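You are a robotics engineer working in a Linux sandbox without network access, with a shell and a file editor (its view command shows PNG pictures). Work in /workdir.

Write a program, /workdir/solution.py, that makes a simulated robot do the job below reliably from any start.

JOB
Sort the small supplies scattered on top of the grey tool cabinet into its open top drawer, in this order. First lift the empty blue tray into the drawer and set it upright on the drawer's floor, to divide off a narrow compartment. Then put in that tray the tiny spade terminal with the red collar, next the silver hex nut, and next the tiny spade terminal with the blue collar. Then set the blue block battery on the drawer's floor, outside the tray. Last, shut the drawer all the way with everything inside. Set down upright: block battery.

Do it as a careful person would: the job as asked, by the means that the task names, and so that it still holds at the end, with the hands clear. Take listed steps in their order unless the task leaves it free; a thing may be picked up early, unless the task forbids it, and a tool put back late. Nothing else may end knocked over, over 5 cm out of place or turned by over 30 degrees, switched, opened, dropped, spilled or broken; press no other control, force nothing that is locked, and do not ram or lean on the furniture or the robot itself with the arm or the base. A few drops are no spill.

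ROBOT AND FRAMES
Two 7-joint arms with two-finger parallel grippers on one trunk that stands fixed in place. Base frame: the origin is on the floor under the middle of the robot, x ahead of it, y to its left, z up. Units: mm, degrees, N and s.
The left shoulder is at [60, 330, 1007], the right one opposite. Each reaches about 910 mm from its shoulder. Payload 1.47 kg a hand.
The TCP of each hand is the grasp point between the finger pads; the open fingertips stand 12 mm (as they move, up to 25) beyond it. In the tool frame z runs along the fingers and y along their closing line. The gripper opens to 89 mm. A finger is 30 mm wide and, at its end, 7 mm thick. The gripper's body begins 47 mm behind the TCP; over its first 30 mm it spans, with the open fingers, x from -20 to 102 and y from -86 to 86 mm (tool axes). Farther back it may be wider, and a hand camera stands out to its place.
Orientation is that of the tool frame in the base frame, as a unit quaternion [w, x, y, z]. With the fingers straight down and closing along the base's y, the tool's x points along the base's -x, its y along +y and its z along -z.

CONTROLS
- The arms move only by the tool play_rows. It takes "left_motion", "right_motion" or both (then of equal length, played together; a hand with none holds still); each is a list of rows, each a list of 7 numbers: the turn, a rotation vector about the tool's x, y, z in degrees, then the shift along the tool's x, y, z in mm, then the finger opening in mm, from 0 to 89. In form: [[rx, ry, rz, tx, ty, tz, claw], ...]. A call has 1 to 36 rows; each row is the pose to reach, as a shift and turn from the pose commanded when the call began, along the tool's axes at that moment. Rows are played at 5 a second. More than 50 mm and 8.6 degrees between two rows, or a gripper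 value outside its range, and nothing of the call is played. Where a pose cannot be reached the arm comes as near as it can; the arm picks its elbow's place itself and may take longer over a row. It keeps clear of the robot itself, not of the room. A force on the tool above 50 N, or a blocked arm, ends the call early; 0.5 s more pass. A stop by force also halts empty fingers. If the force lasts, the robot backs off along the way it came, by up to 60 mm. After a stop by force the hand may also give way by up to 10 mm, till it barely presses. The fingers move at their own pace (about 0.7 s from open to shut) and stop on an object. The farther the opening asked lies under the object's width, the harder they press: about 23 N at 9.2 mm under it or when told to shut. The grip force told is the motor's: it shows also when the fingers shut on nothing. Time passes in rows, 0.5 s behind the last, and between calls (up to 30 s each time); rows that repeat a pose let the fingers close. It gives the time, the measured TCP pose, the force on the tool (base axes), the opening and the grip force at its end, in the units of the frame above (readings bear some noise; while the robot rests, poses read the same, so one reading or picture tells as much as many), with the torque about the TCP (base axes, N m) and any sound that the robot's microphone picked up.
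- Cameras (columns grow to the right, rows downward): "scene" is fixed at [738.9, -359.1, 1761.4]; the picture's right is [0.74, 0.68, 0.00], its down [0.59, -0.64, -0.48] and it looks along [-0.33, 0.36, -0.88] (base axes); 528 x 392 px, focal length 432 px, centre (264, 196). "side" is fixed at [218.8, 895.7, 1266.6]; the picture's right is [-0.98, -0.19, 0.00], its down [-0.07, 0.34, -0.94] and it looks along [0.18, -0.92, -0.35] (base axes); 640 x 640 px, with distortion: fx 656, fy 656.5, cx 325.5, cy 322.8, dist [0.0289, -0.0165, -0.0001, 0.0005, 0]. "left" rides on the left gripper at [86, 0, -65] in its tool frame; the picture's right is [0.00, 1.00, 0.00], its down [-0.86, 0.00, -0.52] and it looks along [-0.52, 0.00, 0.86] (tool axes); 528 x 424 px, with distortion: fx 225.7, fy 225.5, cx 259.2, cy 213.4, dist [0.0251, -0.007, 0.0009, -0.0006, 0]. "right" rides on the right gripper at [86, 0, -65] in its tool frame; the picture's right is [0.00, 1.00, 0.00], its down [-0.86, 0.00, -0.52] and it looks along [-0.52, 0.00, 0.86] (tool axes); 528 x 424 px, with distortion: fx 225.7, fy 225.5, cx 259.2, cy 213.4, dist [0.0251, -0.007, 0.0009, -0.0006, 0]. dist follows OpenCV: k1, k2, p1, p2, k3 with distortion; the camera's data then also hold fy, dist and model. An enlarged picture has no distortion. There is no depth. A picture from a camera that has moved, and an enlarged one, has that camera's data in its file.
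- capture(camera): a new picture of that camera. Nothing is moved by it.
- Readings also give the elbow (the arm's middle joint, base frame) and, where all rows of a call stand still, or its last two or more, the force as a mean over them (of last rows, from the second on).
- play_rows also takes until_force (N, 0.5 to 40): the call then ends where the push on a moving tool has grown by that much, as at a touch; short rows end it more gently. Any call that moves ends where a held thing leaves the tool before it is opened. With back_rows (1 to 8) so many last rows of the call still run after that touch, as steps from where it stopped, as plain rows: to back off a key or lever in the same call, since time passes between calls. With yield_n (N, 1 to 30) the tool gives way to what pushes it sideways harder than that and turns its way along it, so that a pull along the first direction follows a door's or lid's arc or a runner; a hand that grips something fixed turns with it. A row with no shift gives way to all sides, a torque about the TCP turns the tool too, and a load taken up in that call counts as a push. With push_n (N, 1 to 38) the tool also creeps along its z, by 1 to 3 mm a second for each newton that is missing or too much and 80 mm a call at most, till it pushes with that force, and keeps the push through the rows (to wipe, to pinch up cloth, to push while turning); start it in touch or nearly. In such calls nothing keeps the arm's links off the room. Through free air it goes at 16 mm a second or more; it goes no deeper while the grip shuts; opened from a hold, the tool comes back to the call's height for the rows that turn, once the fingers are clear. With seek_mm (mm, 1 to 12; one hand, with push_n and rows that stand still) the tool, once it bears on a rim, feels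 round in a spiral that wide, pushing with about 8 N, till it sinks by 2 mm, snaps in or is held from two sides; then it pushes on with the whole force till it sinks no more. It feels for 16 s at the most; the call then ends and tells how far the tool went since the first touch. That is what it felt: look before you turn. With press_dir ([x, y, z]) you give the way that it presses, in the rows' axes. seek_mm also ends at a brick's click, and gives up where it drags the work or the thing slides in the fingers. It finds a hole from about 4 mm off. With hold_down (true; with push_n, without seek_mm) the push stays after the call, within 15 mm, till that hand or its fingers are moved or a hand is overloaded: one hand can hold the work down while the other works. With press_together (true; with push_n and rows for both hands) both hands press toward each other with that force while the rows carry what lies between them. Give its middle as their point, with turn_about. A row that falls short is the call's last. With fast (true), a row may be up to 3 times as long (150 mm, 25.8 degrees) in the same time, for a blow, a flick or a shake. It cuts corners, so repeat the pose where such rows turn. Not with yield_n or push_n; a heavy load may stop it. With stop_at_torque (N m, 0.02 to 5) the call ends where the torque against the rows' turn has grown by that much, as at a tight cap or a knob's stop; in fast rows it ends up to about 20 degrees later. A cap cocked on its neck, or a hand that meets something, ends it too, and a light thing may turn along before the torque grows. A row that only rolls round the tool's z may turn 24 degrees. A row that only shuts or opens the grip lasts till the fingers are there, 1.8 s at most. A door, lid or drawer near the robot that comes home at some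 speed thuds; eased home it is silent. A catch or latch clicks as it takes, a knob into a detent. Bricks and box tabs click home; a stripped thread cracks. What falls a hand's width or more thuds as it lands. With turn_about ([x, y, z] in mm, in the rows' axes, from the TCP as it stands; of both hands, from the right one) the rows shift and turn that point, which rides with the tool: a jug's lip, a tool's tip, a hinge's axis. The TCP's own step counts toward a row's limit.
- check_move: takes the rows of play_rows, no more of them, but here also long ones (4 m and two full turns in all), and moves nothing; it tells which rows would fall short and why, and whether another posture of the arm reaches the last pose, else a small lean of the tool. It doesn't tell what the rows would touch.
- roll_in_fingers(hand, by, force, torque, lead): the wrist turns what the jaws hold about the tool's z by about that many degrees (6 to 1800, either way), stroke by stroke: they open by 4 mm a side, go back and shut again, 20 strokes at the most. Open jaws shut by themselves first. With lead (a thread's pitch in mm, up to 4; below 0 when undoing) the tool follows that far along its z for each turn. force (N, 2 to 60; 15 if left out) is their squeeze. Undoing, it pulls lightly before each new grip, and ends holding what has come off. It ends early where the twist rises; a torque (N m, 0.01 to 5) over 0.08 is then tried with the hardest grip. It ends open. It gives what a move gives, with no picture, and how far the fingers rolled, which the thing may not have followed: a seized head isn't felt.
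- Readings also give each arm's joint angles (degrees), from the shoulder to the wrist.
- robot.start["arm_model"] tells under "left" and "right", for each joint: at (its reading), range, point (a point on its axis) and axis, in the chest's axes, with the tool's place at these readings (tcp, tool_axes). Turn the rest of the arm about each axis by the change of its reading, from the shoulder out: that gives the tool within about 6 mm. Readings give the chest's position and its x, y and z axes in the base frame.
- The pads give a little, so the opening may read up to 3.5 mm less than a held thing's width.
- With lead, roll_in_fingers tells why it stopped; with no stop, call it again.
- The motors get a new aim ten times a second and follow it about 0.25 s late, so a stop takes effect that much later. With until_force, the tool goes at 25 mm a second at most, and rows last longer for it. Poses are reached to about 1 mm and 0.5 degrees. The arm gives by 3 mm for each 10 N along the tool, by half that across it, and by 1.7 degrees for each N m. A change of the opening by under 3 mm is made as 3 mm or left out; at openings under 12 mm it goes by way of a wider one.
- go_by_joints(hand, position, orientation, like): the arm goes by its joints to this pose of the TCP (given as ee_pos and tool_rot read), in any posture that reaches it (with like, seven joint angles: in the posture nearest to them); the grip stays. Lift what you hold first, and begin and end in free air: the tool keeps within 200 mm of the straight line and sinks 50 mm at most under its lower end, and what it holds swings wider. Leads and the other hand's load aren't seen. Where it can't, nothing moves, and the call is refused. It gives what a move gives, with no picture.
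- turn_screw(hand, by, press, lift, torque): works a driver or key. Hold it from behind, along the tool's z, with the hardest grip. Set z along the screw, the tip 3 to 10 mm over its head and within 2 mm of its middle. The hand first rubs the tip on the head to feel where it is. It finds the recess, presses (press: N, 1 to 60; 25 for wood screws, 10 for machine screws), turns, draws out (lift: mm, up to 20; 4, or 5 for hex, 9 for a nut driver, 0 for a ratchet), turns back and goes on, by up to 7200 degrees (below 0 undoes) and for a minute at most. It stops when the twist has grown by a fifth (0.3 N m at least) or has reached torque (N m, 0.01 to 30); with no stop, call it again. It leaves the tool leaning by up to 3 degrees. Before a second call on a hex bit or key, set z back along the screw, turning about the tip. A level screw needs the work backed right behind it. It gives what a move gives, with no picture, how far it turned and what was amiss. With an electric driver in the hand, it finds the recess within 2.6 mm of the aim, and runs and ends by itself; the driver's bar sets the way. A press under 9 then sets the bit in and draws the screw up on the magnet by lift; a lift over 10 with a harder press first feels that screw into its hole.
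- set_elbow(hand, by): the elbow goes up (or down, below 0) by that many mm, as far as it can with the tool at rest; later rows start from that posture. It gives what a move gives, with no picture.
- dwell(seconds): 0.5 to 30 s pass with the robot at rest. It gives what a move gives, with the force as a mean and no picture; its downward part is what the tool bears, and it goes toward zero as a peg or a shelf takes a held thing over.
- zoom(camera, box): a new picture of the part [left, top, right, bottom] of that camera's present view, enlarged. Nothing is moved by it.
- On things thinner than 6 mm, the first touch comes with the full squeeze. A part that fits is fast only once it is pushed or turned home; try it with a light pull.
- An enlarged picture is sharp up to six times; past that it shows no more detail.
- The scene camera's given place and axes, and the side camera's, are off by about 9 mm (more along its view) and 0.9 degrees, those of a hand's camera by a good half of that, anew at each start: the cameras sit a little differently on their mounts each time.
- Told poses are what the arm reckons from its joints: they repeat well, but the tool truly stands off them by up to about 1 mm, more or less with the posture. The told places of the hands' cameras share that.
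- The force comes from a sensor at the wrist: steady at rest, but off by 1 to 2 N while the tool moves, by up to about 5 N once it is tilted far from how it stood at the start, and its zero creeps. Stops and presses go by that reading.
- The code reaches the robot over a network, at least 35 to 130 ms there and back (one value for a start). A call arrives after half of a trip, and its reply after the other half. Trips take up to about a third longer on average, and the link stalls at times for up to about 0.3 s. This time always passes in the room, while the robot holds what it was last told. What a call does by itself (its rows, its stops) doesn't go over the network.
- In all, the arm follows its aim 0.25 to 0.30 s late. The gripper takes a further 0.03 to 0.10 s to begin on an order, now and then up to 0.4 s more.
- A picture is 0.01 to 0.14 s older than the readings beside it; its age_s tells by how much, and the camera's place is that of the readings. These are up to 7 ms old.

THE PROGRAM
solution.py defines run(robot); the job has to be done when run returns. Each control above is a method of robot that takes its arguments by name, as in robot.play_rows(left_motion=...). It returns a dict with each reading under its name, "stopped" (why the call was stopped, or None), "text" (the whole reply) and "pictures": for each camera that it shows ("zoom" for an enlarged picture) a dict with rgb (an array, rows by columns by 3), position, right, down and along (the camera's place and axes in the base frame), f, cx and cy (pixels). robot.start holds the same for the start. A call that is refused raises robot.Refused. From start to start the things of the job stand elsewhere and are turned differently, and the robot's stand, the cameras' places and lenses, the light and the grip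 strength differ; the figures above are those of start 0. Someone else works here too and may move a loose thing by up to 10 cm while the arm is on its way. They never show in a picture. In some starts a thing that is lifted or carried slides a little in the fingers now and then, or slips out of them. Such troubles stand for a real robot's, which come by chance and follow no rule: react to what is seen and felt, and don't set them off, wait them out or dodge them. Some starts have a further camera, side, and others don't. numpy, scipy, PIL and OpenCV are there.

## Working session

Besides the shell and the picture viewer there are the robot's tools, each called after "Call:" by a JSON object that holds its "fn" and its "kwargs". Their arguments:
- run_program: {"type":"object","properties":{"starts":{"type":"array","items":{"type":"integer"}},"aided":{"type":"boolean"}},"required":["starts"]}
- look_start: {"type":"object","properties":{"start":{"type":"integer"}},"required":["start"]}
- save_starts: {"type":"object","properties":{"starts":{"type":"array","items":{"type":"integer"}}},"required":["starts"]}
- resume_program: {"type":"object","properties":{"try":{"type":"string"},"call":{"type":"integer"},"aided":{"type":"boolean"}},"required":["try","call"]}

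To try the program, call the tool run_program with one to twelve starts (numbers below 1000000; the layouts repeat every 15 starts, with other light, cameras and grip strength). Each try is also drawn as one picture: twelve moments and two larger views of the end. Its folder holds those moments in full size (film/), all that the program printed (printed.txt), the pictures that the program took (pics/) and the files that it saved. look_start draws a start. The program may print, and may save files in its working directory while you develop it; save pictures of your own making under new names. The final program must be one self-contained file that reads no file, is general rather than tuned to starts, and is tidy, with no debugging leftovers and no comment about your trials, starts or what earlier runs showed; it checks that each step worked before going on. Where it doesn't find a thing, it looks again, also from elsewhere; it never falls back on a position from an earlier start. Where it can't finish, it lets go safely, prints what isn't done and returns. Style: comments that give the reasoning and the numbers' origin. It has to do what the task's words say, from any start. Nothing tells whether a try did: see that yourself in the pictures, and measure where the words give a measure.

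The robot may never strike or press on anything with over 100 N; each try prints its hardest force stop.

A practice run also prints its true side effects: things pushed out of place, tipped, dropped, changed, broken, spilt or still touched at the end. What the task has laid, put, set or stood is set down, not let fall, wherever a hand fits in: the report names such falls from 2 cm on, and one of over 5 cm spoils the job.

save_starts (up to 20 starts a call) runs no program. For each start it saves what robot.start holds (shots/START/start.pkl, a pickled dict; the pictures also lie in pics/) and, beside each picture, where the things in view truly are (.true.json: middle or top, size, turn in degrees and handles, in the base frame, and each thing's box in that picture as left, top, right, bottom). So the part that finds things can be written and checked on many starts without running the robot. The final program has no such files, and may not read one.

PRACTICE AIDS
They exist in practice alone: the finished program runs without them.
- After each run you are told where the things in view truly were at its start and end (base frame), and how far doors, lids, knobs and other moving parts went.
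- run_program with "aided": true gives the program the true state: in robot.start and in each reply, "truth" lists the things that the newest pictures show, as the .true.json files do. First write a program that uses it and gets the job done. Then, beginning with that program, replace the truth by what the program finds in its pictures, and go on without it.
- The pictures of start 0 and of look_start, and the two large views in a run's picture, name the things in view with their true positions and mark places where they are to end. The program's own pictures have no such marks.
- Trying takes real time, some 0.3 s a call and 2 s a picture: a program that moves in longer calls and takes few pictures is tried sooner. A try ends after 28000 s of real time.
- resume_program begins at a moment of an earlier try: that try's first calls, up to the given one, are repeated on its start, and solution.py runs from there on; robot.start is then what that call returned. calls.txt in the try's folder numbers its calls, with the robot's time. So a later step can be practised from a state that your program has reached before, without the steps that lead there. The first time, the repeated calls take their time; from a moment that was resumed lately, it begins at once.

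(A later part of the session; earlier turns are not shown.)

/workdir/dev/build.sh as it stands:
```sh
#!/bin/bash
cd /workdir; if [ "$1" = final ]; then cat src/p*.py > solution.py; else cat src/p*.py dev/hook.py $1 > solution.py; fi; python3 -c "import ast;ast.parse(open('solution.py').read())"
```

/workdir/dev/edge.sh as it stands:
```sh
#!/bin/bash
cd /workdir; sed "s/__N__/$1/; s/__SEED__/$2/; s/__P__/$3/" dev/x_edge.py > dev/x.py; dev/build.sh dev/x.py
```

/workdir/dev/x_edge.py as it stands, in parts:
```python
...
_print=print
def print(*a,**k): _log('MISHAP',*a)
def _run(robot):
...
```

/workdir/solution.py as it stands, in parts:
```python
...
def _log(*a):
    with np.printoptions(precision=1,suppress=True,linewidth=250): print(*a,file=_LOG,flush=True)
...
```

```bash
cd /workdir && cat src/p2_view.py src/p3_find.py
```

```text
# ---------------------------------------------------------------------------
# Pictures
# ---------------------------------------------------------------------------
class Grid:
    """A level patch of the world as an image: rows along x, columns along y."""

    def __init__(self, x0, x1, y0, y1, cell):
        self.origin, self.cell = np.array([x0, y0], float), cell
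        self.shape = int(round((x1 - x0) / cell)) + 1, int(round((y1 - y0) / cell)) + 1
        self.xy = self.world(*np.indices(self.shape))

    @classmethod
    def around(cls, point, half, cell):
        return cls(point[0] - half, point[0] + half, point[1] - half, point[1] + half, cell)

    def world(self, row, col):
        return self.origin + self.cell * np.stack([row, col], -1)

    def points(self, z):
        return np.dstack([self.xy, np.full(self.shape, z)])


@dataclass
class Camera:
    """What is learnt about a hand camera: its error on the mount (turn in degrees and
    shift in mm, camera axes) and the gains that take out its colour cast."""
    mount: np.ndarray = field(default_factory=lambda: np.zeros(6))
    gains: np.ndarray = field(default_factory=lambda: np.ones(3))


class View:
    """A hand camera's picture, taken with the fingers at that opening."""

    def __init__(self, picture, camera, opening):
        self.rgb = np.ascontiguousarray(picture["rgb"], np.uint8)
        self.told_axes = np.column_stack([picture[k] for k in ("right", "down", "along")])
        self.told_place = np.array(picture["position"], float)
        self.focal = np.array([picture["f"], picture.get("fy", picture["f"])], float)
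        self.centre = np.array([picture["cx"], picture["cy"]], float)
        self.dist = np.array(picture.get("dist", np.zeros(5)), float)
        self.camera, self.mount, self.opening = camera, camera.mount, opening

    @property
    def axes(self):
        return self.told_axes @ Rotation.from_rotvec(self.mount[:3], degrees=True).as_matrix()

    @property
    def place(self):
        return self.told_place + self.told_axes @ self.mount[3:]

    def _warp(self, xy):
        k1, k2, p1, p2, k3 = self.dist
        x, y = xy[..., 0], xy[..., 1]
        r2 = x * x + y * y
        gain = 1 + r2 * (k1 + r2 * (k2 + r2 * k3))
        return np.stack([x * gain + 2 * p1 * x * y + p2 * (r2 + 2 * x * x),
                         y * gain + p1 * (r2 + 2 * y * y) + 2 * p2 * x * y], -1)

    def _pixel(self, local):
        # The lens model holds only in the field of view, so what lies outside is held off.
        flat = np.clip(local[..., :2] / np.maximum(local[..., 2:], 1e-3), -1.5, 1.5)
        return self._warp(flat) * self.focal + self.centre

    def pixel(self, points):
        return self._pixel((np.asarray(points, float) - self.place) @ self.axes)

    def at_height(self, pixels, z):
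        """Where the rays of these pixels meet the level plane at z."""
        seen = (np.asarray(pixels, float) - self.centre) / self.focal
        flat = seen
        for _ in range(4):
            flat = flat + seen - self._warp(flat)
        ray = np.concatenate([flat, np.ones_like(flat[..., :1])], -1) @ self.axes.T
        return self.place + ray * (z - self.place[2]) / ray[..., 2:]

    def tool_pixel(self, points):
        """Pixels of points that are given in the tool frame."""
        s, c = np.sin(np.radians(CAMERA_LEAN)), np.cos(np.radians(CAMERA_LEAN))
        told = (np.asarray(points, float) - CAMERA) @ np.array([[0, -c, -s], [1, 0, 0], [0, -s, c]])
        return self._pixel(Rotation.from_rotvec(self.mount[:3], degrees=True)
                           .apply(told - self.mount[3:], inverse=True))

    def unhidden(self):
        """The pixels that the hand itself does not cover."""
        free = np.ones(self.rgb.shape[:2], np.uint8)
        # An unmeasured mount may be 5 mm off, a measured one about 1.5.
        pad = 1.5 if self.mount.any() else 5.0
        for low, high in hand_boxes(self.opening)[:11]:
            outline = self.tool_pixel(corners(low - pad, high + pad)).astype(np.int32)
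            cv2.fillConvexPoly(free, cv2.convexHull(outline), 0)
        return free

    def sample(self, image, points):
        """The image's values at these world points (a 2-D array of them), and which are in sight."""
        u, v = np.moveaxis(self.pixel(points).astype(np.float32), -1, 0).copy()
        free = self.unhidden()
        free[[0, -1]] = free[:, [0, -1]] = 0
        return (cv2.remap(image, u, v, cv2.INTER_LINEAR, borderMode=cv2.BORDER_REPLICATE),
                cv2.remap(free, u, v, cv2.INTER_NEAREST) > 0)

    def plan(self, grid, z):
        """The picture laid onto the level plane at z."""
        return self.sample((self.rgb * self.camera.gains).astype(np.float32), grid.points(z))


def blur(image, sigma):
    return cv2.GaussianBlur(image, (0, 0), sigma)


def blur_within(image, mask, sigma):
    weight = mask.astype(np.float32)
    return blur(image * weight, sigma) / np.maximum(blur(weight, sigma), 1e-3)


def disc(radius):
    return cv2.getStructuringElement(cv2.MORPH_ELLIPSE, (2 * int(radius) + 1,) * 2)


def morph(mask, operation, radius):
    return cv2.morphologyEx(mask.astype(np.uint8), operation, disc(radius)) > 0


def blobs(mask):
    """Each connected part of a mask, as (rows, columns)."""
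    count, labels, stats, _ = cv2.connectedComponentsWithStats(mask.astype(np.uint8))
    for k in range(1, count):
        left, top, width, height, _ = stats[k]
        rows, cols = np.nonzero(labels[top:top + height, left:left + width] == k)
        yield rows + top, cols + left


def outlines(mask):
    return cv2.findContours(mask.astype(np.uint8), cv2.RETR_EXTERNAL, cv2.CHAIN_APPROX_NONE)[0]


def mat_grain(view, grid):
    """The mat's cloudy pattern in plan, and where the view shows bare mat."""
    rgb, seen = view.plan(grid, TOP)
    rgb = blur(rgb, 1.0)
    light = np.log(rgb.mean(2) + 8)
    level = cv2.medianBlur(np.clip(light * 40, 0, 255).astype(np.uint8), 41) / 40
    tint = (rgb[..., 2] - rgb[..., 0]) / (rgb.mean(2) + 20)
    slope = np.hypot(cv2.Sobel(light, cv2.CV_32F, 1, 0), cv2.Sobel(light, cv2.CV_32F, 0, 1)) / 8
    # Whatever stands on the mat has sharper edges or more colour than the pattern.
    bare = (seen & (slope < 0.05) & (np.abs(light - level) < 0.35)
            & (np.abs(tint - np.median(tint[seen])) < 0.15))
    bare = morph(bare, cv2.MORPH_ERODE, 4)
    grain = (blur_within(light, bare, 1.3) - blur_within(light, bare, 7)) * bare
    return grain.astype(np.float32), bare


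def match_grain(first, second, grid, reach):
    """World points at which two plans show the same patch of mat."""
    (grain_a, bare_a), (grain_b, bare_b) = first, second
    half, pairs = 20, []
    for row in range(half + reach, grid.shape[0] - half - reach, 16):
        for col in range(half + reach, grid.shape[1] - half - reach, 16):
            patch = np.s_[row - half:row + half + 1, col - half:col + half + 1]
            if min(bare_a[patch].mean(), bare_b[patch].mean()) < 0.85:
                continue
            window = grain_b[row - half - reach:row + half + reach + 1,
                             col - half - reach:col + half + reach + 1]
            score = cv2.matchTemplate(window, grain_a[patch], cv2.TM_CCOEFF_NORMED)
            r, c = np.unravel_index(score.argmax(), score.shape)
            if score[r, c] > 0.55 and 0 < r < 2 * reach and 0 < c < 2 * reach:
                pairs.append([grid.world(row, col),
                              grid.world(row + r - reach + vertex(score[r - 1:r + 2, c]),
                                         col + c - reach + vertex(score[r, c - 1:c + 2]))])
    return np.array(pairs).reshape(-1, 2, 2)


def vertex(three):
    """Offset of a parabola's peak from the middle one of three samples."""
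    bend = three[0] - 2 * three[1] + three[2]
    return 0.5 * (three[0] - three[2]) / bend if bend < 0 else 0.0


def calibrate(views):
    """Measure a hand camera's mount error from views with different wrist turns:
    only with the right mount do they agree on where each patch of the mat lies.
    Returns the number of patches that agree within 1 mm."""
    mount = views[0].mount
    grid = Grid.around(np.mean([view.place for view in views], axis=0), 270, 1.0)
    spread = np.array([0.6] * 3 + [4.0] * 3)    # the stated size of the error
    for reach in (22, 6):
        plans = [mat_grain(view, grid) for view in views]
        links = []
        for i in range(len(views)):
            for j in range(i):
                pairs = match_grain(plans[i], plans[j], grid, reach)
                pairs = np.dstack([pairs, np.full(pairs.shape[:2], TOP)])
                links.append((views[i], views[i].pixel(pairs[:, 0]),
                              views[j], views[j].pixel(pairs[:, 1])))

        def misses(guess):
            mount[:] = guess
            gaps = [a.at_height(pa, TOP) - b.at_height(pb, TOP) for a, pa, b, pb in links]
            return np.concatenate([np.vstack(gaps)[:, :2].ravel(), guess / spread])

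        for scale in (4.0, 1.5, 0.7):
            mount[:] = least_squares(misses, mount.copy(), loss="cauchy", f_scale=scale).x
    # The mat is grey, which gives the colour cast.
    grey = np.median(np.vstack([view.plan(grid, TOP)[0][bare]
                                for view, (_, bare) in zip(views, plans)]), axis=0) + 1
    views[0].camera.gains *= grey.mean() / grey
    return int((np.hypot(*misses(mount.copy())[:-6].reshape(-1, 2).T) < 1.0).sum())


# ---------------------------------------------------------------------------
# The cabinet
# ---------------------------------------------------------------------------
class Cabinet:
    """Its frame: origin in the middle of the top's front edge, u into it, v to the left."""

    def __init__(self, origin, yaw):
        self.origin, self.yaw = np.array(origin, float), yaw
        self.panel = 0.0    # u of the inner face of the drawer's front panel

    def world(self, u, v, z=None):
        xy = self.origin + np.stack(np.broadcast_arrays(u, v), -1) @ turn("z", self.yaw)[:2, :2].T
        return xy if z is None else np.concatenate([xy, np.full_like(xy[..., :1], z)], -1)

    def local(self, xy):
        uv = (np.asarray(xy, float)[..., :2] - self.origin) @ turn("z", self.yaw)[:2, :2]
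        return uv[..., 0], uv[..., 1]

    def on_mat(self, xy, margin=0.0):
        u, v = self.local(xy)
        inset = RIM_WIDTH + margin
        return (u > inset) & (u < CABINET_DEPTH - inset) & (np.abs(v) < CABINET_WIDTH / 2 - inset)

    def in_drawer(self, xy, margin=0.0, beyond=0.0):
        """Over the drawer's floor, as far as it is open (and `beyond` that, under the top)."""
        u, v = self.local(xy)
        return ((u > self.panel + LINER + margin) & (u < beyond - margin)
                & (np.abs(v) < DRAWER_WIDTH / 2 - margin))

    def floor_in_sight(self, view, xy, margin=0.0):
        """The same, as far as the front rail lets that view reach."""
        u, height = self.local(view.place)[0], view.place[2]
        limits = [-u * (z - FLOOR) / (height - z) for z in (PANEL_TOP, RIM_TOP) if z < height]
        return self.in_drawer(xy, margin, min([self.panel + DRAWER_DEPTH, *limits]))


def edge_profile(views, cabinet, z, u, v, axis):
    """How much lighter it gets toward rising u (axis 0) or v (axis 1), on average
    along the other direction.  Steps are capped, so only a long edge counts."""
    points = cabinet.world(*np.meshgrid(u, v, indexing="ij"), z)
    total, count = 0.0, 0.0
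    for view in views:
        light, seen = view.sample(np.log(view.rgb.mean(2, dtype=np.float32) + 8), points)
        step = np.roll(light, -2, axis) - np.roll(light, 2, axis)
        seen = np.roll(seen, -2, axis) & np.roll(seen, 2, axis)
        total = total + (np.tanh(step) * seen).sum(1 - axis)
        count = count + seen.sum(1 - axis)
    profile = total / np.maximum(count, 30)
    profile[:2] = profile[-2:] = 0
    return profile


def find_cabinet(views):
    """The pale rim frames the dark mat: find the place and turn of that frame."""
    inner_width, inner_depth = (int(size - 2 * RIM_WIDTH) for size in (CABINET_WIDTH, CABINET_DEPTH))
    middle = np.mean([view.place[:2] for view in views], axis=0)
    half_height = (TOP + RIM_TOP) / 2
    u, v = np.arange(-380.0, 460.0), np.arange(-520.0, 520.0)
    found = []
    for yaw in np.arange(-8.0, 8.1, 1.0):
        frame = Cabinet(middle, yaw)
        along = edge_profile(views, frame, half_height, u, np.arange(-220.0, 220.0, 8), 0)
        across = edge_profile(views, frame, half_height, np.arange(-140.0, 200.0, 8), v, 1)
        front = along[inner_depth:] - along[:-inner_depth]
        right = across[inner_width:] - across[:-inner_width]
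        found.append((front.max() + right.max(), yaw,
                      frame.world(u[front.argmax()] - RIM_WIDTH, v[right.argmax()] + inner_width / 2)))
    strength, yaw, origin = max(found, key=lambda item: item[0])
    return Cabinet(origin, yaw) if strength > 0.6 else None


def refine_front(views, cabinet):
    """From over the drawer the rim's upper inner edge stands sharp against the mat."""
    u, places = np.arange(-4.0, 22.0, 0.5), []
    for side in (-1, 1):
        profile = -edge_profile(views, cabinet, RIM_TOP, u, side * np.arange(60.0, 280.0, 4), 0)
        peak = profile > 0.6 * profile.max()
        places.append(np.average(u[peak], weights=profile[peak]) - RIM_WIDTH)
    cabinet.origin = cabinet.world(np.mean(places), 0.0)
    cabinet.yaw += np.degrees(np.arctan2(places[0] - places[1], 340.0))


def find_panel(views, cabinet):
    """u of the drawer panel's inner face.  Going inward, the bright pull begins
    and, a known way on, the pale panel gives way to the black inside."""
    u, v = np.arange(-420.0, 30.0), np.arange(-200.0, 200.0, 4)
    pull = edge_profile(views, cabinet, PANEL_TOP - 2.5, u, v, 0)
    inside = -edge_profile(views, cabinet, PANEL_TOP, u, v, 0)
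    span = int(HANDLE_OUT + PANEL_THICK)
    both = pull[:-span] + inside[span:]
    return u[both.argmax()] + span if both.max() > 0.5 else None


def looks_shut(view, cabinet):
    """Whether the bright pull begins where it does when the panel is flush with the front."""
    u = np.arange(-70.0, -10.0)
    pull = edge_profile([view], cabinet, PANEL_TOP - 2.5, u, np.arange(-200.0, 200.0, 4), 0)
    return pull.max() > 0.15 and abs(u[pull.argmax()] + HANDLE_OUT) < 6


def sharp_things(view, grid, z, region, slope):
    """In plan, what stands out from a plain grey ground by a sharp edge or by colour."""
    rgb, seen = view.plan(grid, z)
    seen = morph(seen & region, cv2.MORPH_ERODE, 3 / grid.cell)
    if not seen.any():
        return seen, seen
    rgb = blur(rgb, 1.0 / grid.cell)
    light = np.log(rgb.mean(2) + 12)
    edge = np.hypot(cv2.Sobel(light, cv2.CV_32F, 1, 0), cv2.Sobel(light, cv2.CV_32F, 0, 1)) / 8
    colour = np.ptp(rgb, axis=2) / (rgb.mean(2) + 25)
    return seen & ((edge > slope * grid.cell) | (colour > 0.3)), seen


def drawer_clutter(views, cabinet, grid):
    """The heights of the tools in the drawer, over the grid; 0 where there is none."""
    floor = Grid(*np.ravel([(c.min(), c.max()) for c in np.moveaxis(grid.xy, -1, 0)]), 1.0)
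    lit = cabinet.in_drawer(floor.xy, 3, 20)    # farther in, the top's shadow has an edge of its own
    shadows = []
    for view in views:
        marks, seen = sharp_things(view, floor, FLOOR, lit & cabinet.floor_in_sight(view, floor.xy, 3), 0.06)
        filled = np.zeros(floor.shape, np.uint8)
        for rows, cols in blobs(morph(marks, cv2.MORPH_CLOSE, 4)):
            if max(np.ptp(rows), np.ptp(cols)) > 22:    # smaller marks are stains
                cv2.fillConvexPoly(filled, cv2.convexHull(np.column_stack([cols, rows])), 1)
        shadows.append((view, filled, seen.astype(np.uint8)))
    covered = np.zeros(grid.shape, bool)
    for height in (8.0, 28.0):
        # A place is taken if it lies inside an outline in every view that sees it.
        votes, voters = 0, 0
        for view, filled, seen in shadows:
            eye = view.place
            behind = eye[:2] + (grid.xy - eye[:2]) * (eye[2] - FLOOR) / (eye[2] - FLOOR - height)
            rows, cols = np.moveaxis((behind - floor.origin).astype(np.float32), -1, 0).copy()
            sees = cv2.remap(seen, cols, rows, cv2.INTER_NEAREST)
            voters = voters + sees
            votes = votes + sees * cv2.remap(filled, cols, rows, cv2.INTER_NEAREST)
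        covered |= (votes == voters) & (votes > 0)
    heights, inward = np.zeros(grid.shape), cv2.distanceTransform(covered.astype(np.uint8), cv2.DIST_L2, 5)
    for rows, cols in blobs(covered):   # a tool is about as tall as it is thick, and 70 mm at most
        heights[rows, cols] = FLOOR + min(round(2 * grid.cell * inward[rows, cols].max()), 70)
    return heights
```

```bash
cd /workdir && cat src/p4_things.py && cat dev/hook.py && cat dev/x_resume.py dev/pm.py
```

```text
# ---------------------------------------------------------------------------
# The things
# ---------------------------------------------------------------------------
@dataclass
class Thing:
    xy: np.ndarray
    z: float            # the surface it rests on
    yaw: float          # of its long side; toward a terminal's blade or a lying battery's snaps
    size: np.ndarray    # length, width and height as it lies
    score: float = 0.0  # of a sighting: higher is surer

    @property
    def middle(self):
        return np.array([*self.xy, self.z + self.size[2] / 2])

    @property
    def toppled(self):
        return self.size[0] == BATTERY[2]

    @property
    def axes(self):
        """Its own axes, whose z is up when it stands as it should."""
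        if not self.toppled:
            return turn("z", self.yaw)
        return turn("z", self.yaw) @ turn("y", 90) @ turn("z", 90 if self.size[1] > self.size[2] else 0)

    def covers(self, xy, margin=0.0):
        """Which of these points lie under it, grown by the margin."""
        local = (xy - self.xy) @ turn("z", self.yaw)[:2, :2]
        return (np.abs(local) < self.size[:2] / 2 + margin).all(-1)

    def sole(self):
        """Points all over its underside, but for the corners, which are round."""
        half = self.size[:2] / 2
        spread = np.reshape(np.meshgrid(*(np.linspace(-h, h, 2 + int(h / 2)) for h in half)), (2, -1)).T
        spread = spread[np.abs(spread).sum(1) < half.sum() - half.min() / 7]
        return np.column_stack([self.xy + spread @ turn("z", self.yaw)[:2, :2].T, np.full(len(spread), self.z + 1)])


DIRECTIONS = np.array([heading(angle)[:2] for angle in np.arange(0, 360, 7.5)])
BATTERY_LYING = (BATTERY[[2, 0, 1]], BATTERY[[2, 1, 0]])


def redness(rgb):
    other = rgb[..., 1:].max(-1)
    return (rgb[..., 0] - other) / (rgb[..., 0] + other + 20)


def blueness(rgb):
    return (rgb[..., 2] - rgb[..., 0]) / (rgb[..., 2] + rgb[..., 0] + 20)


def lightness(level):
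    """Steps in this count alike in shade and in glare, where the camera squeezes them together."""
    return np.log((level + 10) / (290 - np.minimum(level, 260)))


def ground_level(image, grid, width=30.0):
    """The plain ground under things much smaller than that width."""
    step = max(1, int(round(1 / grid.cell)))
    coarse = np.clip(image[::step, ::step], 0, 255).astype(np.uint8)
    level = cv2.medianBlur(coarse, int(width / (step * grid.cell)) | 1)
    return cv2.resize(level, image.shape[1::-1]).astype(np.float32)


def fit_box(eye, outline, cut, z, size, radius):
    """Fit a round-cornered box that stands at height z to its outline in plan.  Both are
    compared by how far they reach in each direction; points marked `cut` lie at the
    edge of sight and don't count."""
    reach = outline @ DIRECTIONS.T
    usable = reach.max(0) > np.max(reach[cut], axis=0, initial=-np.inf) + 0.5
    if usable.mean() < 0.5:
        return None
    directions, reach = DIRECTIONS[usable], reach.max(0)[usable]
    gain = (eye[2] - z) / (eye[2] - z - size[2])    # the top is nearer to the eye
    eye_reach = directions @ eye[:2]

    def misses(pose):
        sides = np.abs(directions @ turn("z", pose[2])[:2, :2]) @ (size[:2] / 2 - radius)
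        foot = directions @ pose[:2] + sides + radius
        return np.maximum(foot, eye_reach + gain * (foot - eye_reach)) + pose[3] - reach

    # The fourth unknown is the millimetre or so that blur adds to or takes from the outline.
    best = min((least_squares(misses, [*outline.mean(0), yaw, 0.0], loss="cauchy", f_scale=1.0,
                              bounds=([-np.inf] * 3 + [-1.5], [np.inf] * 3 + [1.5]))
                for yaw in (0, 45, 90, 135)), key=lambda fit: fit.cost)
    misfit = np.percentile(np.abs(best.fun), 75)
    return Thing(best.x[:2], z, wrap(best.x[2], 180), size, usable.mean() - misfit)


def find_boxes(kind, view, grid, z):
    """The tray or the battery: blue patches of the right area that a box of its size fits."""
    rgb, seen = view.plan(grid, z)
    colour = blueness(blur(rgb, 0.5 / grid.cell))
    inner = morph(np.pad(seen, 1), cv2.MORPH_ERODE, 2 / grid.cell)[1:-1, 1:-1]
    if kind == "tray":
        shapes, radius, areas, worst = [TRAY], 11.0, (4000, 25000), 2.5
    else:
        shapes, radius, areas, worst = [BATTERY, *BATTERY_LYING], 2.5, (220, 3500), 2.0
    found = []
    # A wall nearby mirrors some of the blue, and glare can wash most of it out of a level face.
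    for threshold in (0.24, 0.16, 0.08):
        blue = morph((colour > threshold) & seen, cv2.MORPH_CLOSE, 1 / grid.cell)
        if kind == "tray":      # part it from slimmer blue things that touch its outline
            blue = cv2.fillPoly(blue.astype(np.uint8), outlines(blue), 1) > 0
            blue &= morph(blue | ~seen, cv2.MORPH_OPEN, 9 / grid.cell)
        for contour in outlines(blue):
            if not areas[0] < cv2.contourArea(contour) * grid.cell ** 2 < areas[1]:
                continue
            cols, rows = contour[:, 0].T
            fits = [fit_box(view.place, grid.world(rows, cols), ~inner[rows, cols], z, size, radius)
                    for size in shapes]
            fit = max(filter(None, fits), key=lambda thing: thing.score, default=None)
            if fit and fit.score > 1 - worst:
                found.append(toward_snaps(fit, view) if fit.toppled else fit)
    return found


def overlap(view, thing):
    """How well the picture's blue matches that box, from 0 to 1.  It works with little of it in sight."""
    def shape(margin):
        half = thing.size / 2 + margin
        mask = np.zeros(view.rgb.shape[:2], np.uint8)
        outline = view.pixel(thing.middle + corners(-half, half) @ turn("z", thing.yaw).T)
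        return cv2.fillConvexPoly(mask, cv2.convexHull(outline.astype(np.int32)), 1) & view.unhidden() > 0

    blue = (blueness(view.rgb * view.camera.gains) > 0.1) & shape(np.array([8, 8, 0]))
    return (blue & shape(0)).sum() / max((blue | shape(0)).sum(), 1)


def toward_snaps(battery, view):
    """The lying battery, its yaw toward the end where the snaps stand out by 3 mm.  They are pale
    or dark with what they mirror, but their edges always break up the plain ground there."""
    light = lightness(blur(view.rgb[..., 0].astype(np.float32), 0.7))
    half = battery.size[1] / 2 - 1.5
    along, across = np.meshgrid([23.7, 24.3, 24.9], np.arange(-half, half, 1.0), indexing="ij")

    def roughness(end):
        # The upper snap's axis lies about 7 mm under the top face.
        line = np.dstack([along, across, np.full_like(along, battery.size[2] / 2 - 7)])
        steps = np.diff(view.sample(light, end.middle + line @ turn("z", end.yaw).T)[0])
        return np.abs(steps - steps.mean(1, keepdims=True)).mean()

    return max(battery, replace(battery, yaw=battery.yaw + 180), key=roughness)


def find_terminals(kind, view, grid, z):
    """A coloured collar, about 11 x 5 mm, with the pale blade on one end of it."""
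    rgb, seen = view.plan(grid, z + 2.5)
    rgb = blur(rgb, 0.3 / grid.cell)
    ground = ground_level(rgb, grid)
    if kind == "red terminal":
        colour = redness(rgb)
    else:
        colour = blueness(rgb) - np.maximum(blueness(ground) - 0.05, 0)
    pale = lightness(rgb.min(2)) - lightness(ground.min(2))
    inner = morph(seen, cv2.MORPH_ERODE, 2 / grid.cell)
    found = []
    for rows, cols in blobs(morph((colour > 0.13) & seen, cv2.MORPH_CLOSE, 1 / grid.cell)):
        points = grid.world(rows, cols)
        collar = points.mean(0)
        if not (12 < len(rows) * grid.cell ** 2 < 150 and np.ptp(points, axis=0).max() < 20
                and inner[rows, cols].all()):
            continue
        # The blade's middle lies 11 mm from the collar's, on the collar's long axis.
        axis = np.linalg.svd(points - collar, full_matrices=False)[2][0]
        offsets = grid.xy - collar
        blades = []
        for way in (axis, -axis):
            near = seen & (np.linalg.norm(offsets - 11 * way, axis=2) < 7)
            weights = np.clip((pale[near] - 0.35) / 0.7, 0, 1)
            blades.append((weights.sum() * grid.cell ** 2, weights @ offsets[near] + 1e-3 * way))
        metal, way = max(blades, key=lambda blade: blade[0])
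        way = way / np.linalg.norm(way) if metal > 8 else axis * np.sign(way @ axis)
        found.append(Thing(collar + 5.5 * way, z, np.degrees(np.arctan2(way[1], way[0])), TERMINAL,
                           np.percentile(colour[rows, cols], 80) + min(metal / 40, 1) / 2))
    return found


def find_nuts(view, grid, z):
    """A pale ring (10 mm across the flats, 5 mm bore) with plain ground all round it."""
    rgb, seen = view.plan(grid, z + 5)
    light = lightness(blur(rgb[..., 0], 0.3 / grid.cell))   # red: blue ground is dark in it

    def circle(image, radius, every):
        """The image at that distance from each cell, for each direction."""
        return np.array([cv2.warpAffine(image, np.array([[1, 0, way[1]], [0, 1, way[0]]]), grid.shape[::-1],
                                        flags=cv2.INTER_LINEAR | cv2.WARP_INVERSE_MAP,
                                        borderMode=cv2.BORDER_REPLICATE)
                         for way in DIRECTIONS[::every] * radius / grid.cell])

    ring, outside = circle(light, 3.9, 4), circle(light, 9.0, 4)
    # A low quantile over the directions: a blade or a letter is pale only on some sides.
    stands_out = np.sort(ring - outside, axis=0)[2]
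    hollow = np.sort(ring, axis=0)[2:].mean(0) - blur(light, 0.6 / grid.cell)
    # A nut's face is evenly pale, unlike a round button with a paler letter on it.
    uneven = cv2.dilate(light, disc(6 / grid.cell)) - np.sort(ring, axis=0)[2]
    score = np.minimum(stands_out - 0.6 * uneven, 3 * hollow + 0.05)
    score *= morph(seen, cv2.MORPH_ERODE, 8 / grid.cell)
    # The battery's snaps are rings too, but on blue that the ground further out lacks.
    blue = blueness(rgb)
    score[blur(blue, 5 / grid.cell) - ground_level(100 + 100 * blue, grid, 60) / 100 + 1 > 0.08] = 0
    found = []
    peaks = (score > 0.12) & (score == cv2.dilate(score, disc(6 / grid.cell)))
    for row, col in zip(*np.nonzero(peaks)):
        # The score has a flat top, so its middle is taken.
        near = (np.linalg.norm(grid.xy - grid.xy[row, col], axis=2) < 2.5) & (score > 0.5 * score[row, col])
        found.append(Thing(grid.xy[near].mean(0), z, 0.0, NUT, float(score[row, col])))
    return found


def find(kind, view, grid, z, region):
    """Every likely sighting of that thing on the surface at z, where region(xy) holds."""
    if kind in ("tray", "battery"):
        found = find_boxes(kind, view, grid, z)
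    elif kind == "nut":
        found = find_nuts(view, grid, z)
    else:
        found = find_terminals(kind, view, grid, z)
    return sorted((thing for thing in found if region(thing.xy)), key=lambda thing: -thing.score)


# ---- development logging (not part of the final program) ----
import pickle as _pk, sys as _sys, time as _time, traceback as _tb
_run=run
_LOG=open('log.txt','w'); _N=[0]; _PICS=[]; _TRUTH=[None]
def _log(*a):
    with np.printoptions(precision=1,suppress=True,linewidth=250): print(*a,file=_LOG,flush=True)
def _short(v):
    if isinstance(v,Thing): return 'Thing(%.1f,%.1f z%.0f yaw%.0f s%.2f%s)'%(*v.xy,v.z,v.yaw,v.score,'' if v.size is None else ' h%.0f'%v.size[2])
    if isinstance(v,Pose): return 'Pose(%.1f,%.1f,%.1f y%.0f p%.0f r%.0f)'%(*v.position,v.yaw,v.pitch,v.roll)
    if isinstance(v,Grasp): return 'Grasp(%s o%s c%.1f)'%(_short(v.pose),v.opening,v.cost)
    if isinstance(v,Hold): return 'Hold(%s)'%np.round(v.middle,1)
    if isinstance(v,Arm): return v.name
    if isinstance(v,View): return 'view%d'%getattr(v,'n',-1)
    if isinstance(v,(list,tuple)): return '['+' '.join(_short(x) for x in v[:5])+']'
    if isinstance(v,float): return '%.1f'%v
    if isinstance(v,np.ndarray): return str(np.round(v,1)) if v.size<8 else 'arr'
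    if callable(v): return 'f'
    return str(v)[:80]
def _trace(cls,name):
    f=getattr(cls,name)
    def g(*a,**k):
        t=_time.process_time()
        try: r=f(*a,**k)
        except Exception as e:
            _log('  !',name,_short(a[1:2]),repr(e)[:200]); raise
        _log('  >',name,_short(a[1:]),'->',_short(r),'%.1fs'%(_time.process_time()-t)); return r
    setattr(cls,name,g)
for _n in ('sightings','sight','plan_grasp','pick_up','plan_setting','set_down','is_stowed','recover','locate','follow_tray','draw_out','plan_rake','rake','way_in'):
    if hasattr(Job,_n): _trace(Job,_n)
_ov=overlap
def overlap(*a):
    r=_ov(*a); _log('  overlap %.2f'%r); return r
_vi=View.__init__
def _vinit(s,picture,camera,opening):
    _vi(s,picture,camera,opening); s.n=len(_PICS)
    _PICS.append(({**{k:(cv2.imencode('.png',v)[1] if k=='rgb' else v) for k,v in picture.items()},'truth':_TRUTH[0],'hold':_JOB[0].hold and _JOB[0].hold.kind},camera,opening))
    _log('  view',s.n,s.rgb.shape[:2],'f%.0f'%s.focal[0],np.round(s.told_place))
View.__init__=_vinit
class _Robot:
    def __init__(s,r): s._r=r; s.start=r.start; s.Refused=r.Refused; s.min_elbow=0
    def __getattr__(s,name):
        f=getattr(s._r,name)
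        def g(**k):
            _N[0]+=1; rep=f(**k); _TRUTH[0]=rep.get('truth')
            if name not in('capture','zoom'):
                h='left' if 'left_motion' in k or k.get('hand')=='left' else 'right'
                s.min_elbow=min(s.min_elbow,rep['right_elbow'][1])
                extra=[l for l in rep['text'].split('\n') if not l.startswith(('time_s','left_','right_','chest','left joints','right joints','truth')) and l!=rep['stopped']]
                _log(_N[0],'t%.1f'%rep['time_s'],h[0],len(k.get(h+'_motion',[])),'uf%s'%k['until_force'] if 'until_force' in k else '',rep[h+'_ee_pos'],'F',rep[h+'_force'],'w',rep[h+'_grip_width'],rep[h+'_grasp_force'],'q3 %.0f q4 %.0f q7 %.0f ey %.0f'%(rep[h+'_joint angles'][2],rep[h+'_joint angles'][3],rep[h+'_joint angles'][6],rep[h+'_elbow'][1]),('TOUCH' if 'as was asked' in rep['stopped'] else rep['stopped']) if rep['stopped'] else '',*extra)
            j=_JOB[0] if _JOB else None
            if j and j.hold and 'truth' in rep and j.busy and name=='play_rows':
                n=j.busy.name; w,*xyz=rep[n+'_tool_rot']; R=Rotation.from_quat([*xyz,w]).as_matrix()
                for t in rep['truth']:
                    if t['name']==_NAMES[j.hold.kind]: _log('     held',(np.array(t['centre'])-rep[n+'_ee_pos'])@R,'thought',j.hold.middle,'yaw',t.get('yaw'),'tilt',t.get('tilt'),t['centre'])
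            return rep
        return g
_NAMES={'tray':'small parts tray','red terminal':'red spade terminal','blue terminal':'blue spade terminal','nut':'hex nut','battery':'block battery'}
_ji=Job.__init__; _JOB=[]
def _jinit(s,r): _ji(s,r); _JOB.append(s)
Job.__init__=_jinit
def run(robot):
    r=_Robot(robot)
    try: _run(r)
    finally:
        j=_JOB[0]; c=j.cabinet
        _log('END min elbow y',r.min_elbow,'cab',c and (c.origin,c.yaw,c.panel),[a.camera.mount for a in j.arms.values()])
        _pk.dump({'pics':[(p,vars(c),o) for p,c,o in _PICS],'cab':c and vars(c),'clutter':j.tools},open('pics.pkl','wb'))

_AM={'left': {'at': [56.19, -15.45, -18.25, 88.4, -4.97, 106.24, -142.82], 'range': [[-175.0, 175.0], [-116.0, 118.0], [-175.0, 175.0], [-3.0, 181.0], [-175.0, 175.0], [-95.0, 178.0], [-175.0, 175.0]], 'point': [[60.0, 330.0, 0.0], [60.0, 330.0, 0.0], [16.6, 394.9, 282.4], [57.0, 364.1, 295.7], [305.9, 183.9, 465.7], [305.9, 183.9, 465.7], [366.4, 137.9, 368.7]], 'axis': [[0.0, 0.0, -1.0], [0.8309, 0.5564, 0.0], [0.1483, -0.2214, -0.9639], [0.6211, 0.7793, -0.0834], [-0.7651, 0.5799, -0.2799], [0.6041, 0.7969, -0.0003], [0.0, 0.0003, 1.0]], 'slides': [False, False, False, False, False, False, False], 'tcp': [366.4, 137.9, 218.9], 'tool_axes': [[-1.0, -0.0003, 0.0], [-0.0003, 1.0, -0.0003], [0.0, -0.0003, -1.0]]}, 'right': {'at': [45.74, -19.59, -4.41, 78.41, -1.77, 121.13, -139.36], 'range': [[-175.0, 175.0], [-116.0, 118.0], [-175.0, 175.0], [-3.0, 181.0], [-175.0, 175.0], [-95.0, 178.0], [-175.0, 175.0]], 'point': [[60.0, -330.0, 0.0], [60.0, -330.0, 0.0], [-8.6, -400.4, 276.0], [28.7, -367.9, 293.6], [222.3, -204.6, 536.9], [222.3, -204.6, 536.9], [279.9, -155.1, 439.9]], 'axis': [[0.0, 0.0, 1.0], [-0.7162, 0.6979, 0.0], [-0.234, -0.2401, 0.9421], [-0.6634,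 0.7478, 0.0258], [0.6492, 0.5581, 0.5168], [-0.6516, 0.7586, -0.0007], [0.0003, -0.0006, -1.0]], 'slides': [False, False, False, False, False, False, False], 'tcp': [280.0, -155.2, 290.1], 'tool_axes': [[-1.0, -0.0005, -0.0003], [-0.0005, 1.0, -0.0006], [0.0003, -0.0006, -1.0]]}}
_ri=_Robot.__init__
def _rinit(s,r):
    _ri(s,r); s.start=dict(r.start); s.start.setdefault('arm_model',_AM)
_Robot.__init__=_rinit
# usage: pm.py cols size run:idx ...
import sys,pickle,cv2,numpy as np
cols=int(sys.argv[1]); size=int(sys.argv[2]); ims=[]
for a in sys.argv[3:]:
    r,i=a.split(':'); n,s=r.split('_'); d=pickle.load(open(f'/workdir/runs/{n}_start{s}/pics.pkl','rb'))
    im=cv2.imdecode(d['pics'][int(i)][0]['rgb'],1)[...,::-1].copy()
    im=cv2.resize(im,(size,int(size*424/528))); cv2.putText(im,a,(4,16),0,0.55,(0,255,255),1); ims.append(im)
while len(ims)%cols: ims.append(np.zeros_like(ims[0]))
cv2.imwrite('/workdir/dev/v.png',np.vstack([np.hstack(ims[k:k+cols]) for k in range(0,len(ims),cols)]))
```

```bash
cd /workdir && python3 - <<'E'
s=open('dev/x_edge.py').read()
s=s.replace("def print(*a,**k): _log('MISHAP',*a)","def print(*a,**k): _print(*a,**k) if k else _log('MISHAP',*a)")
open('dev/x_edge.py','w').write(s)
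E
dev/edge.sh 6 1 1.0 && python3 -m pyflakes solution.py 2>/dev/null | head
```

```text
(no output)
```

Call:
{"fn": "run_program", "kwargs": {"starts": [31]}}

```text
start 31: the program ran to its end; ended at 918 s after 503 calls; force stops 0; side effects: blue terminal was dropped, not set down; red terminal was dropped, not set down; nut was dropped, not set down; picture: runs/026_start31/film.png
truly, at the start (base frame, mm): small parts tray middle [618.0, 32.0, 971.0], turned -98.0 degrees; top tool cabinet drawer inside top [431.0, 60.0, 799.0], turned -90.0 degrees; red spade terminal middle [462.0, -7.0, 962.0], turned 81.0 degrees; hex nut middle [505.0, -49.0, 962.0], turned -5.0 degrees; blue spade terminal middle [539.0, -14.0, 962.0], turned -109.0 degrees; block battery middle [449.0, 148.0, 984.0], turned -143.0 degrees; top tool cabinet drawer middle [331.0, 60.0, 841.0], slid to 200.0 (shut 0.0, open 375.0)
truly, at the end (base frame, mm): small parts tray middle [280.0, 48.0, 810.0], turned 90.0 degrees; top tool cabinet drawer inside top [430.0, 60.0, 799.0], turned -90.0 degrees; red spade terminal middle [265.0, 33.0, 806.0], turned -179.0 degrees; hex nut middle [527.0, -72.0, 801.0], turned -151.0 degrees; blue spade terminal middle [271.0, 75.0, 805.0], turned -8.0 degrees; block battery middle [449.0, 148.0, 984.0], turned -143.0 degrees; top tool cabinet drawer middle [330.0, 60.0, 841.0], slid to 200.5 (shut 0.0, open 375.0); hex key set middle [369.0, 115.0, 813.0], turned -72.0 degrees; marker pen middle [321.0, -73.0, 808.0], turned -109.0 degrees; tape measure middle [334.0, 273.0, 832.0], turned -105.0 degrees; kitchen scale tare button middle [626.0, 231.0, 979.0], slid to -0.0 (shut 0.0, open 2.0); second tool cabinet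 drawer middle [531.0, 60.0, 694.0], slid to 0.0 (shut 0.0, open 375.0)
truly, parts that move: top tool cabinet drawer slides from 0 (shut) to 375 (open) mm: 200 at the start, 200 to 250.8 on the way, 200.5 at the end; kitchen scale tare button slides from 0 (shut) to 2 (open) mm: -0 at the start, -0 to -0 on the way, -0 at the end; second tool cabinet drawer slides from 0 (shut) to 375 (open) mm: 0 at the start, 0 to 0 on the way, 0 at the end; third tool cabinet drawer slides from 0 (shut) to 375 (open) mm: 0 at the start, 0 to 0 on the way, 0 at the end
```

```bash
cd /workdir && python3 dev/drops.py runs/026*; grep -n "draw_out\|plan_rake\|PUSHED\|> rake\|RESULT\|DROP\|way_in" runs/026_start31/log.txt | cut -c1-220
```

```text
31:86 red@412,-61,1056 >338,-191/131 PULL >288,-191/133 RAKE(p0 r34 5,19) >297,-174/142 pick5 >T
31:247 nut@407,-38,1056 FAILED the nut wasn't foun
31:460 blue@373,11,1055 >420,36/-149 PULL >372,36/-149 RAKE(p0 r26 -42,-11) >332,26/-127 pick1 >T
31:633 blue@415,-70,1055 >441,-49/49 PULL >393,-49/48 RAKE(p0 r34 -39,-10) >357,-59/49 RAKE(p0 r18 -12,0) >348,-60/65 pick6 >T
4 drops 1 failed
46:  > way_in [left Pose(326.5,54.1,1055.0 y90 p0 r0)] -> [Pose(326.5,54.1,1055.0 y90 p0 r0)] 0.0s
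85:  > way_in [right Pose(292.1,21.0,1055.0 y-0 p0 r0)] -> [Pose(449.9,-103.0,1055.0 y45 p0 r0) Pose(292.1,21.0,1055.0 y-0 p0 r0)] 0.0s
87:DROP red terminal [ 411.7  -61.2 1055.6]
138:  > draw_out [] -> True 0.1s
150:  > plan_rake [red terminal Thing(287.5,-190.7 z799 yaw133 s0.75 h5)] -> [right Pose(286.1,-195.9,824.3 y165 p0 r34) [ 5.2 19.3  0. ]] 2.0s
163:  > rake [red terminal Thing(287.5,-190.7 z799 yaw133 s0.75 h5)] -> True 2.1s
191:  > way_in [left Pose(235.2,38.3,1055.0 y-0 p-12 r0)] -> [Pose(235.2,38.3,1055.0 y-0 p-12 r0)] 0.0s
214:RESULT red terminal ok
222:PUSHED -186.0
246:  > way_in [right Pose(291.5,69.8,1055.0 y-0 p0 r0)] -> [Pose(449.9,-103.0,1055.0 y15 p-0 r-0) Pose(291.5,69.8,1055.0 y-0 p0 r0)] 0.0s
248:DROP nut [ 407.3  -37.6 1055.5]
434:RESULT nut FAILED the nut wasn't found
459:  > way_in [right Pose(291.1,82.1,1055.0 y-0 p0 r0)] -> [Pose(449.9,-103.0,1055.0 y35 p-0 r0) Pose(291.1,82.1,1055.0 y-0 p0 r0)] 0.0s
461:DROP blue terminal [ 372.7   10.9 1055. ]
492:  > draw_out [] -> True 0.1s
504:  > draw_out [] -> False 0.0s
505:  > plan_rake [blue terminal Thing(372.0,35.9 z799 yaw-149 s0.96 h5)] -> [left Pose(382.0,38.6,825.2 y-75 p0 r26) [-42.5 -11.4  -0. ]] 1.6s
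515:  > rake [blue terminal Thing(372.0,35.9 z799 yaw-149 s0.96 h5)] -> True 1.6s
541:  > way_in [left Pose(234.6,76.1,1055.0 y-0 p-12 r0)] -> [Pose(234.6,76.1,1055.0 y-0 p-12 r0)] 0.0s
563:RESULT blue terminal ok
571:PUSHED -185.0
605:RESULT red terminal ok
632:  > way_in [left Pose(294.0,83.3,1055.0 y-0 p0 r0)] -> [Pose(449.9,-113.0,1055.0 y-8 p-0 r0) Pose(294.0,83.3,1055.0 y-0 p0 r0)] 0.0s
634:DROP blue terminal [ 414.7  -69.9 1054.7]
665:  > draw_out [] -> True 0.1s
677:  > draw_out [] -> False 0.0s
678:  > plan_rake [blue terminal Thing(393.3,-49.3 z799 yaw48 s0.96 h5)] -> [left Pose(400.5,-47.4,824.3 y-75 p0 r34) [-38.6 -10.4  -0. ]] 1.5s
688:  > rake [blue terminal Thing(393.3,-49.3 z799 yaw48 s0.96 h5)] -> True 1.6s
701:  > draw_out [] -> False 0.0s
702:  > plan_rake [blue terminal Thing(356.9,-59.1 z799 yaw49 s0.96 h5)] -> [left Pose(369.0,-59.1,825.6 y-90 p0 r18) [-12.   0.   0.]] 3.7s
712:  > rake [blue terminal Thing(356.9,-59.1 z799 yaw49 s0.96 h5)] -> True 3.8s
739:  > way_in [left Pose(230.8,71.5,1055.0 y-0 p-12 r0)] -> [Pose(230.8,71.5,1055.0 y-0 p-12 r0)] 0.0s
761:RESULT blue terminal ok
769:PUSHED -185.0
```

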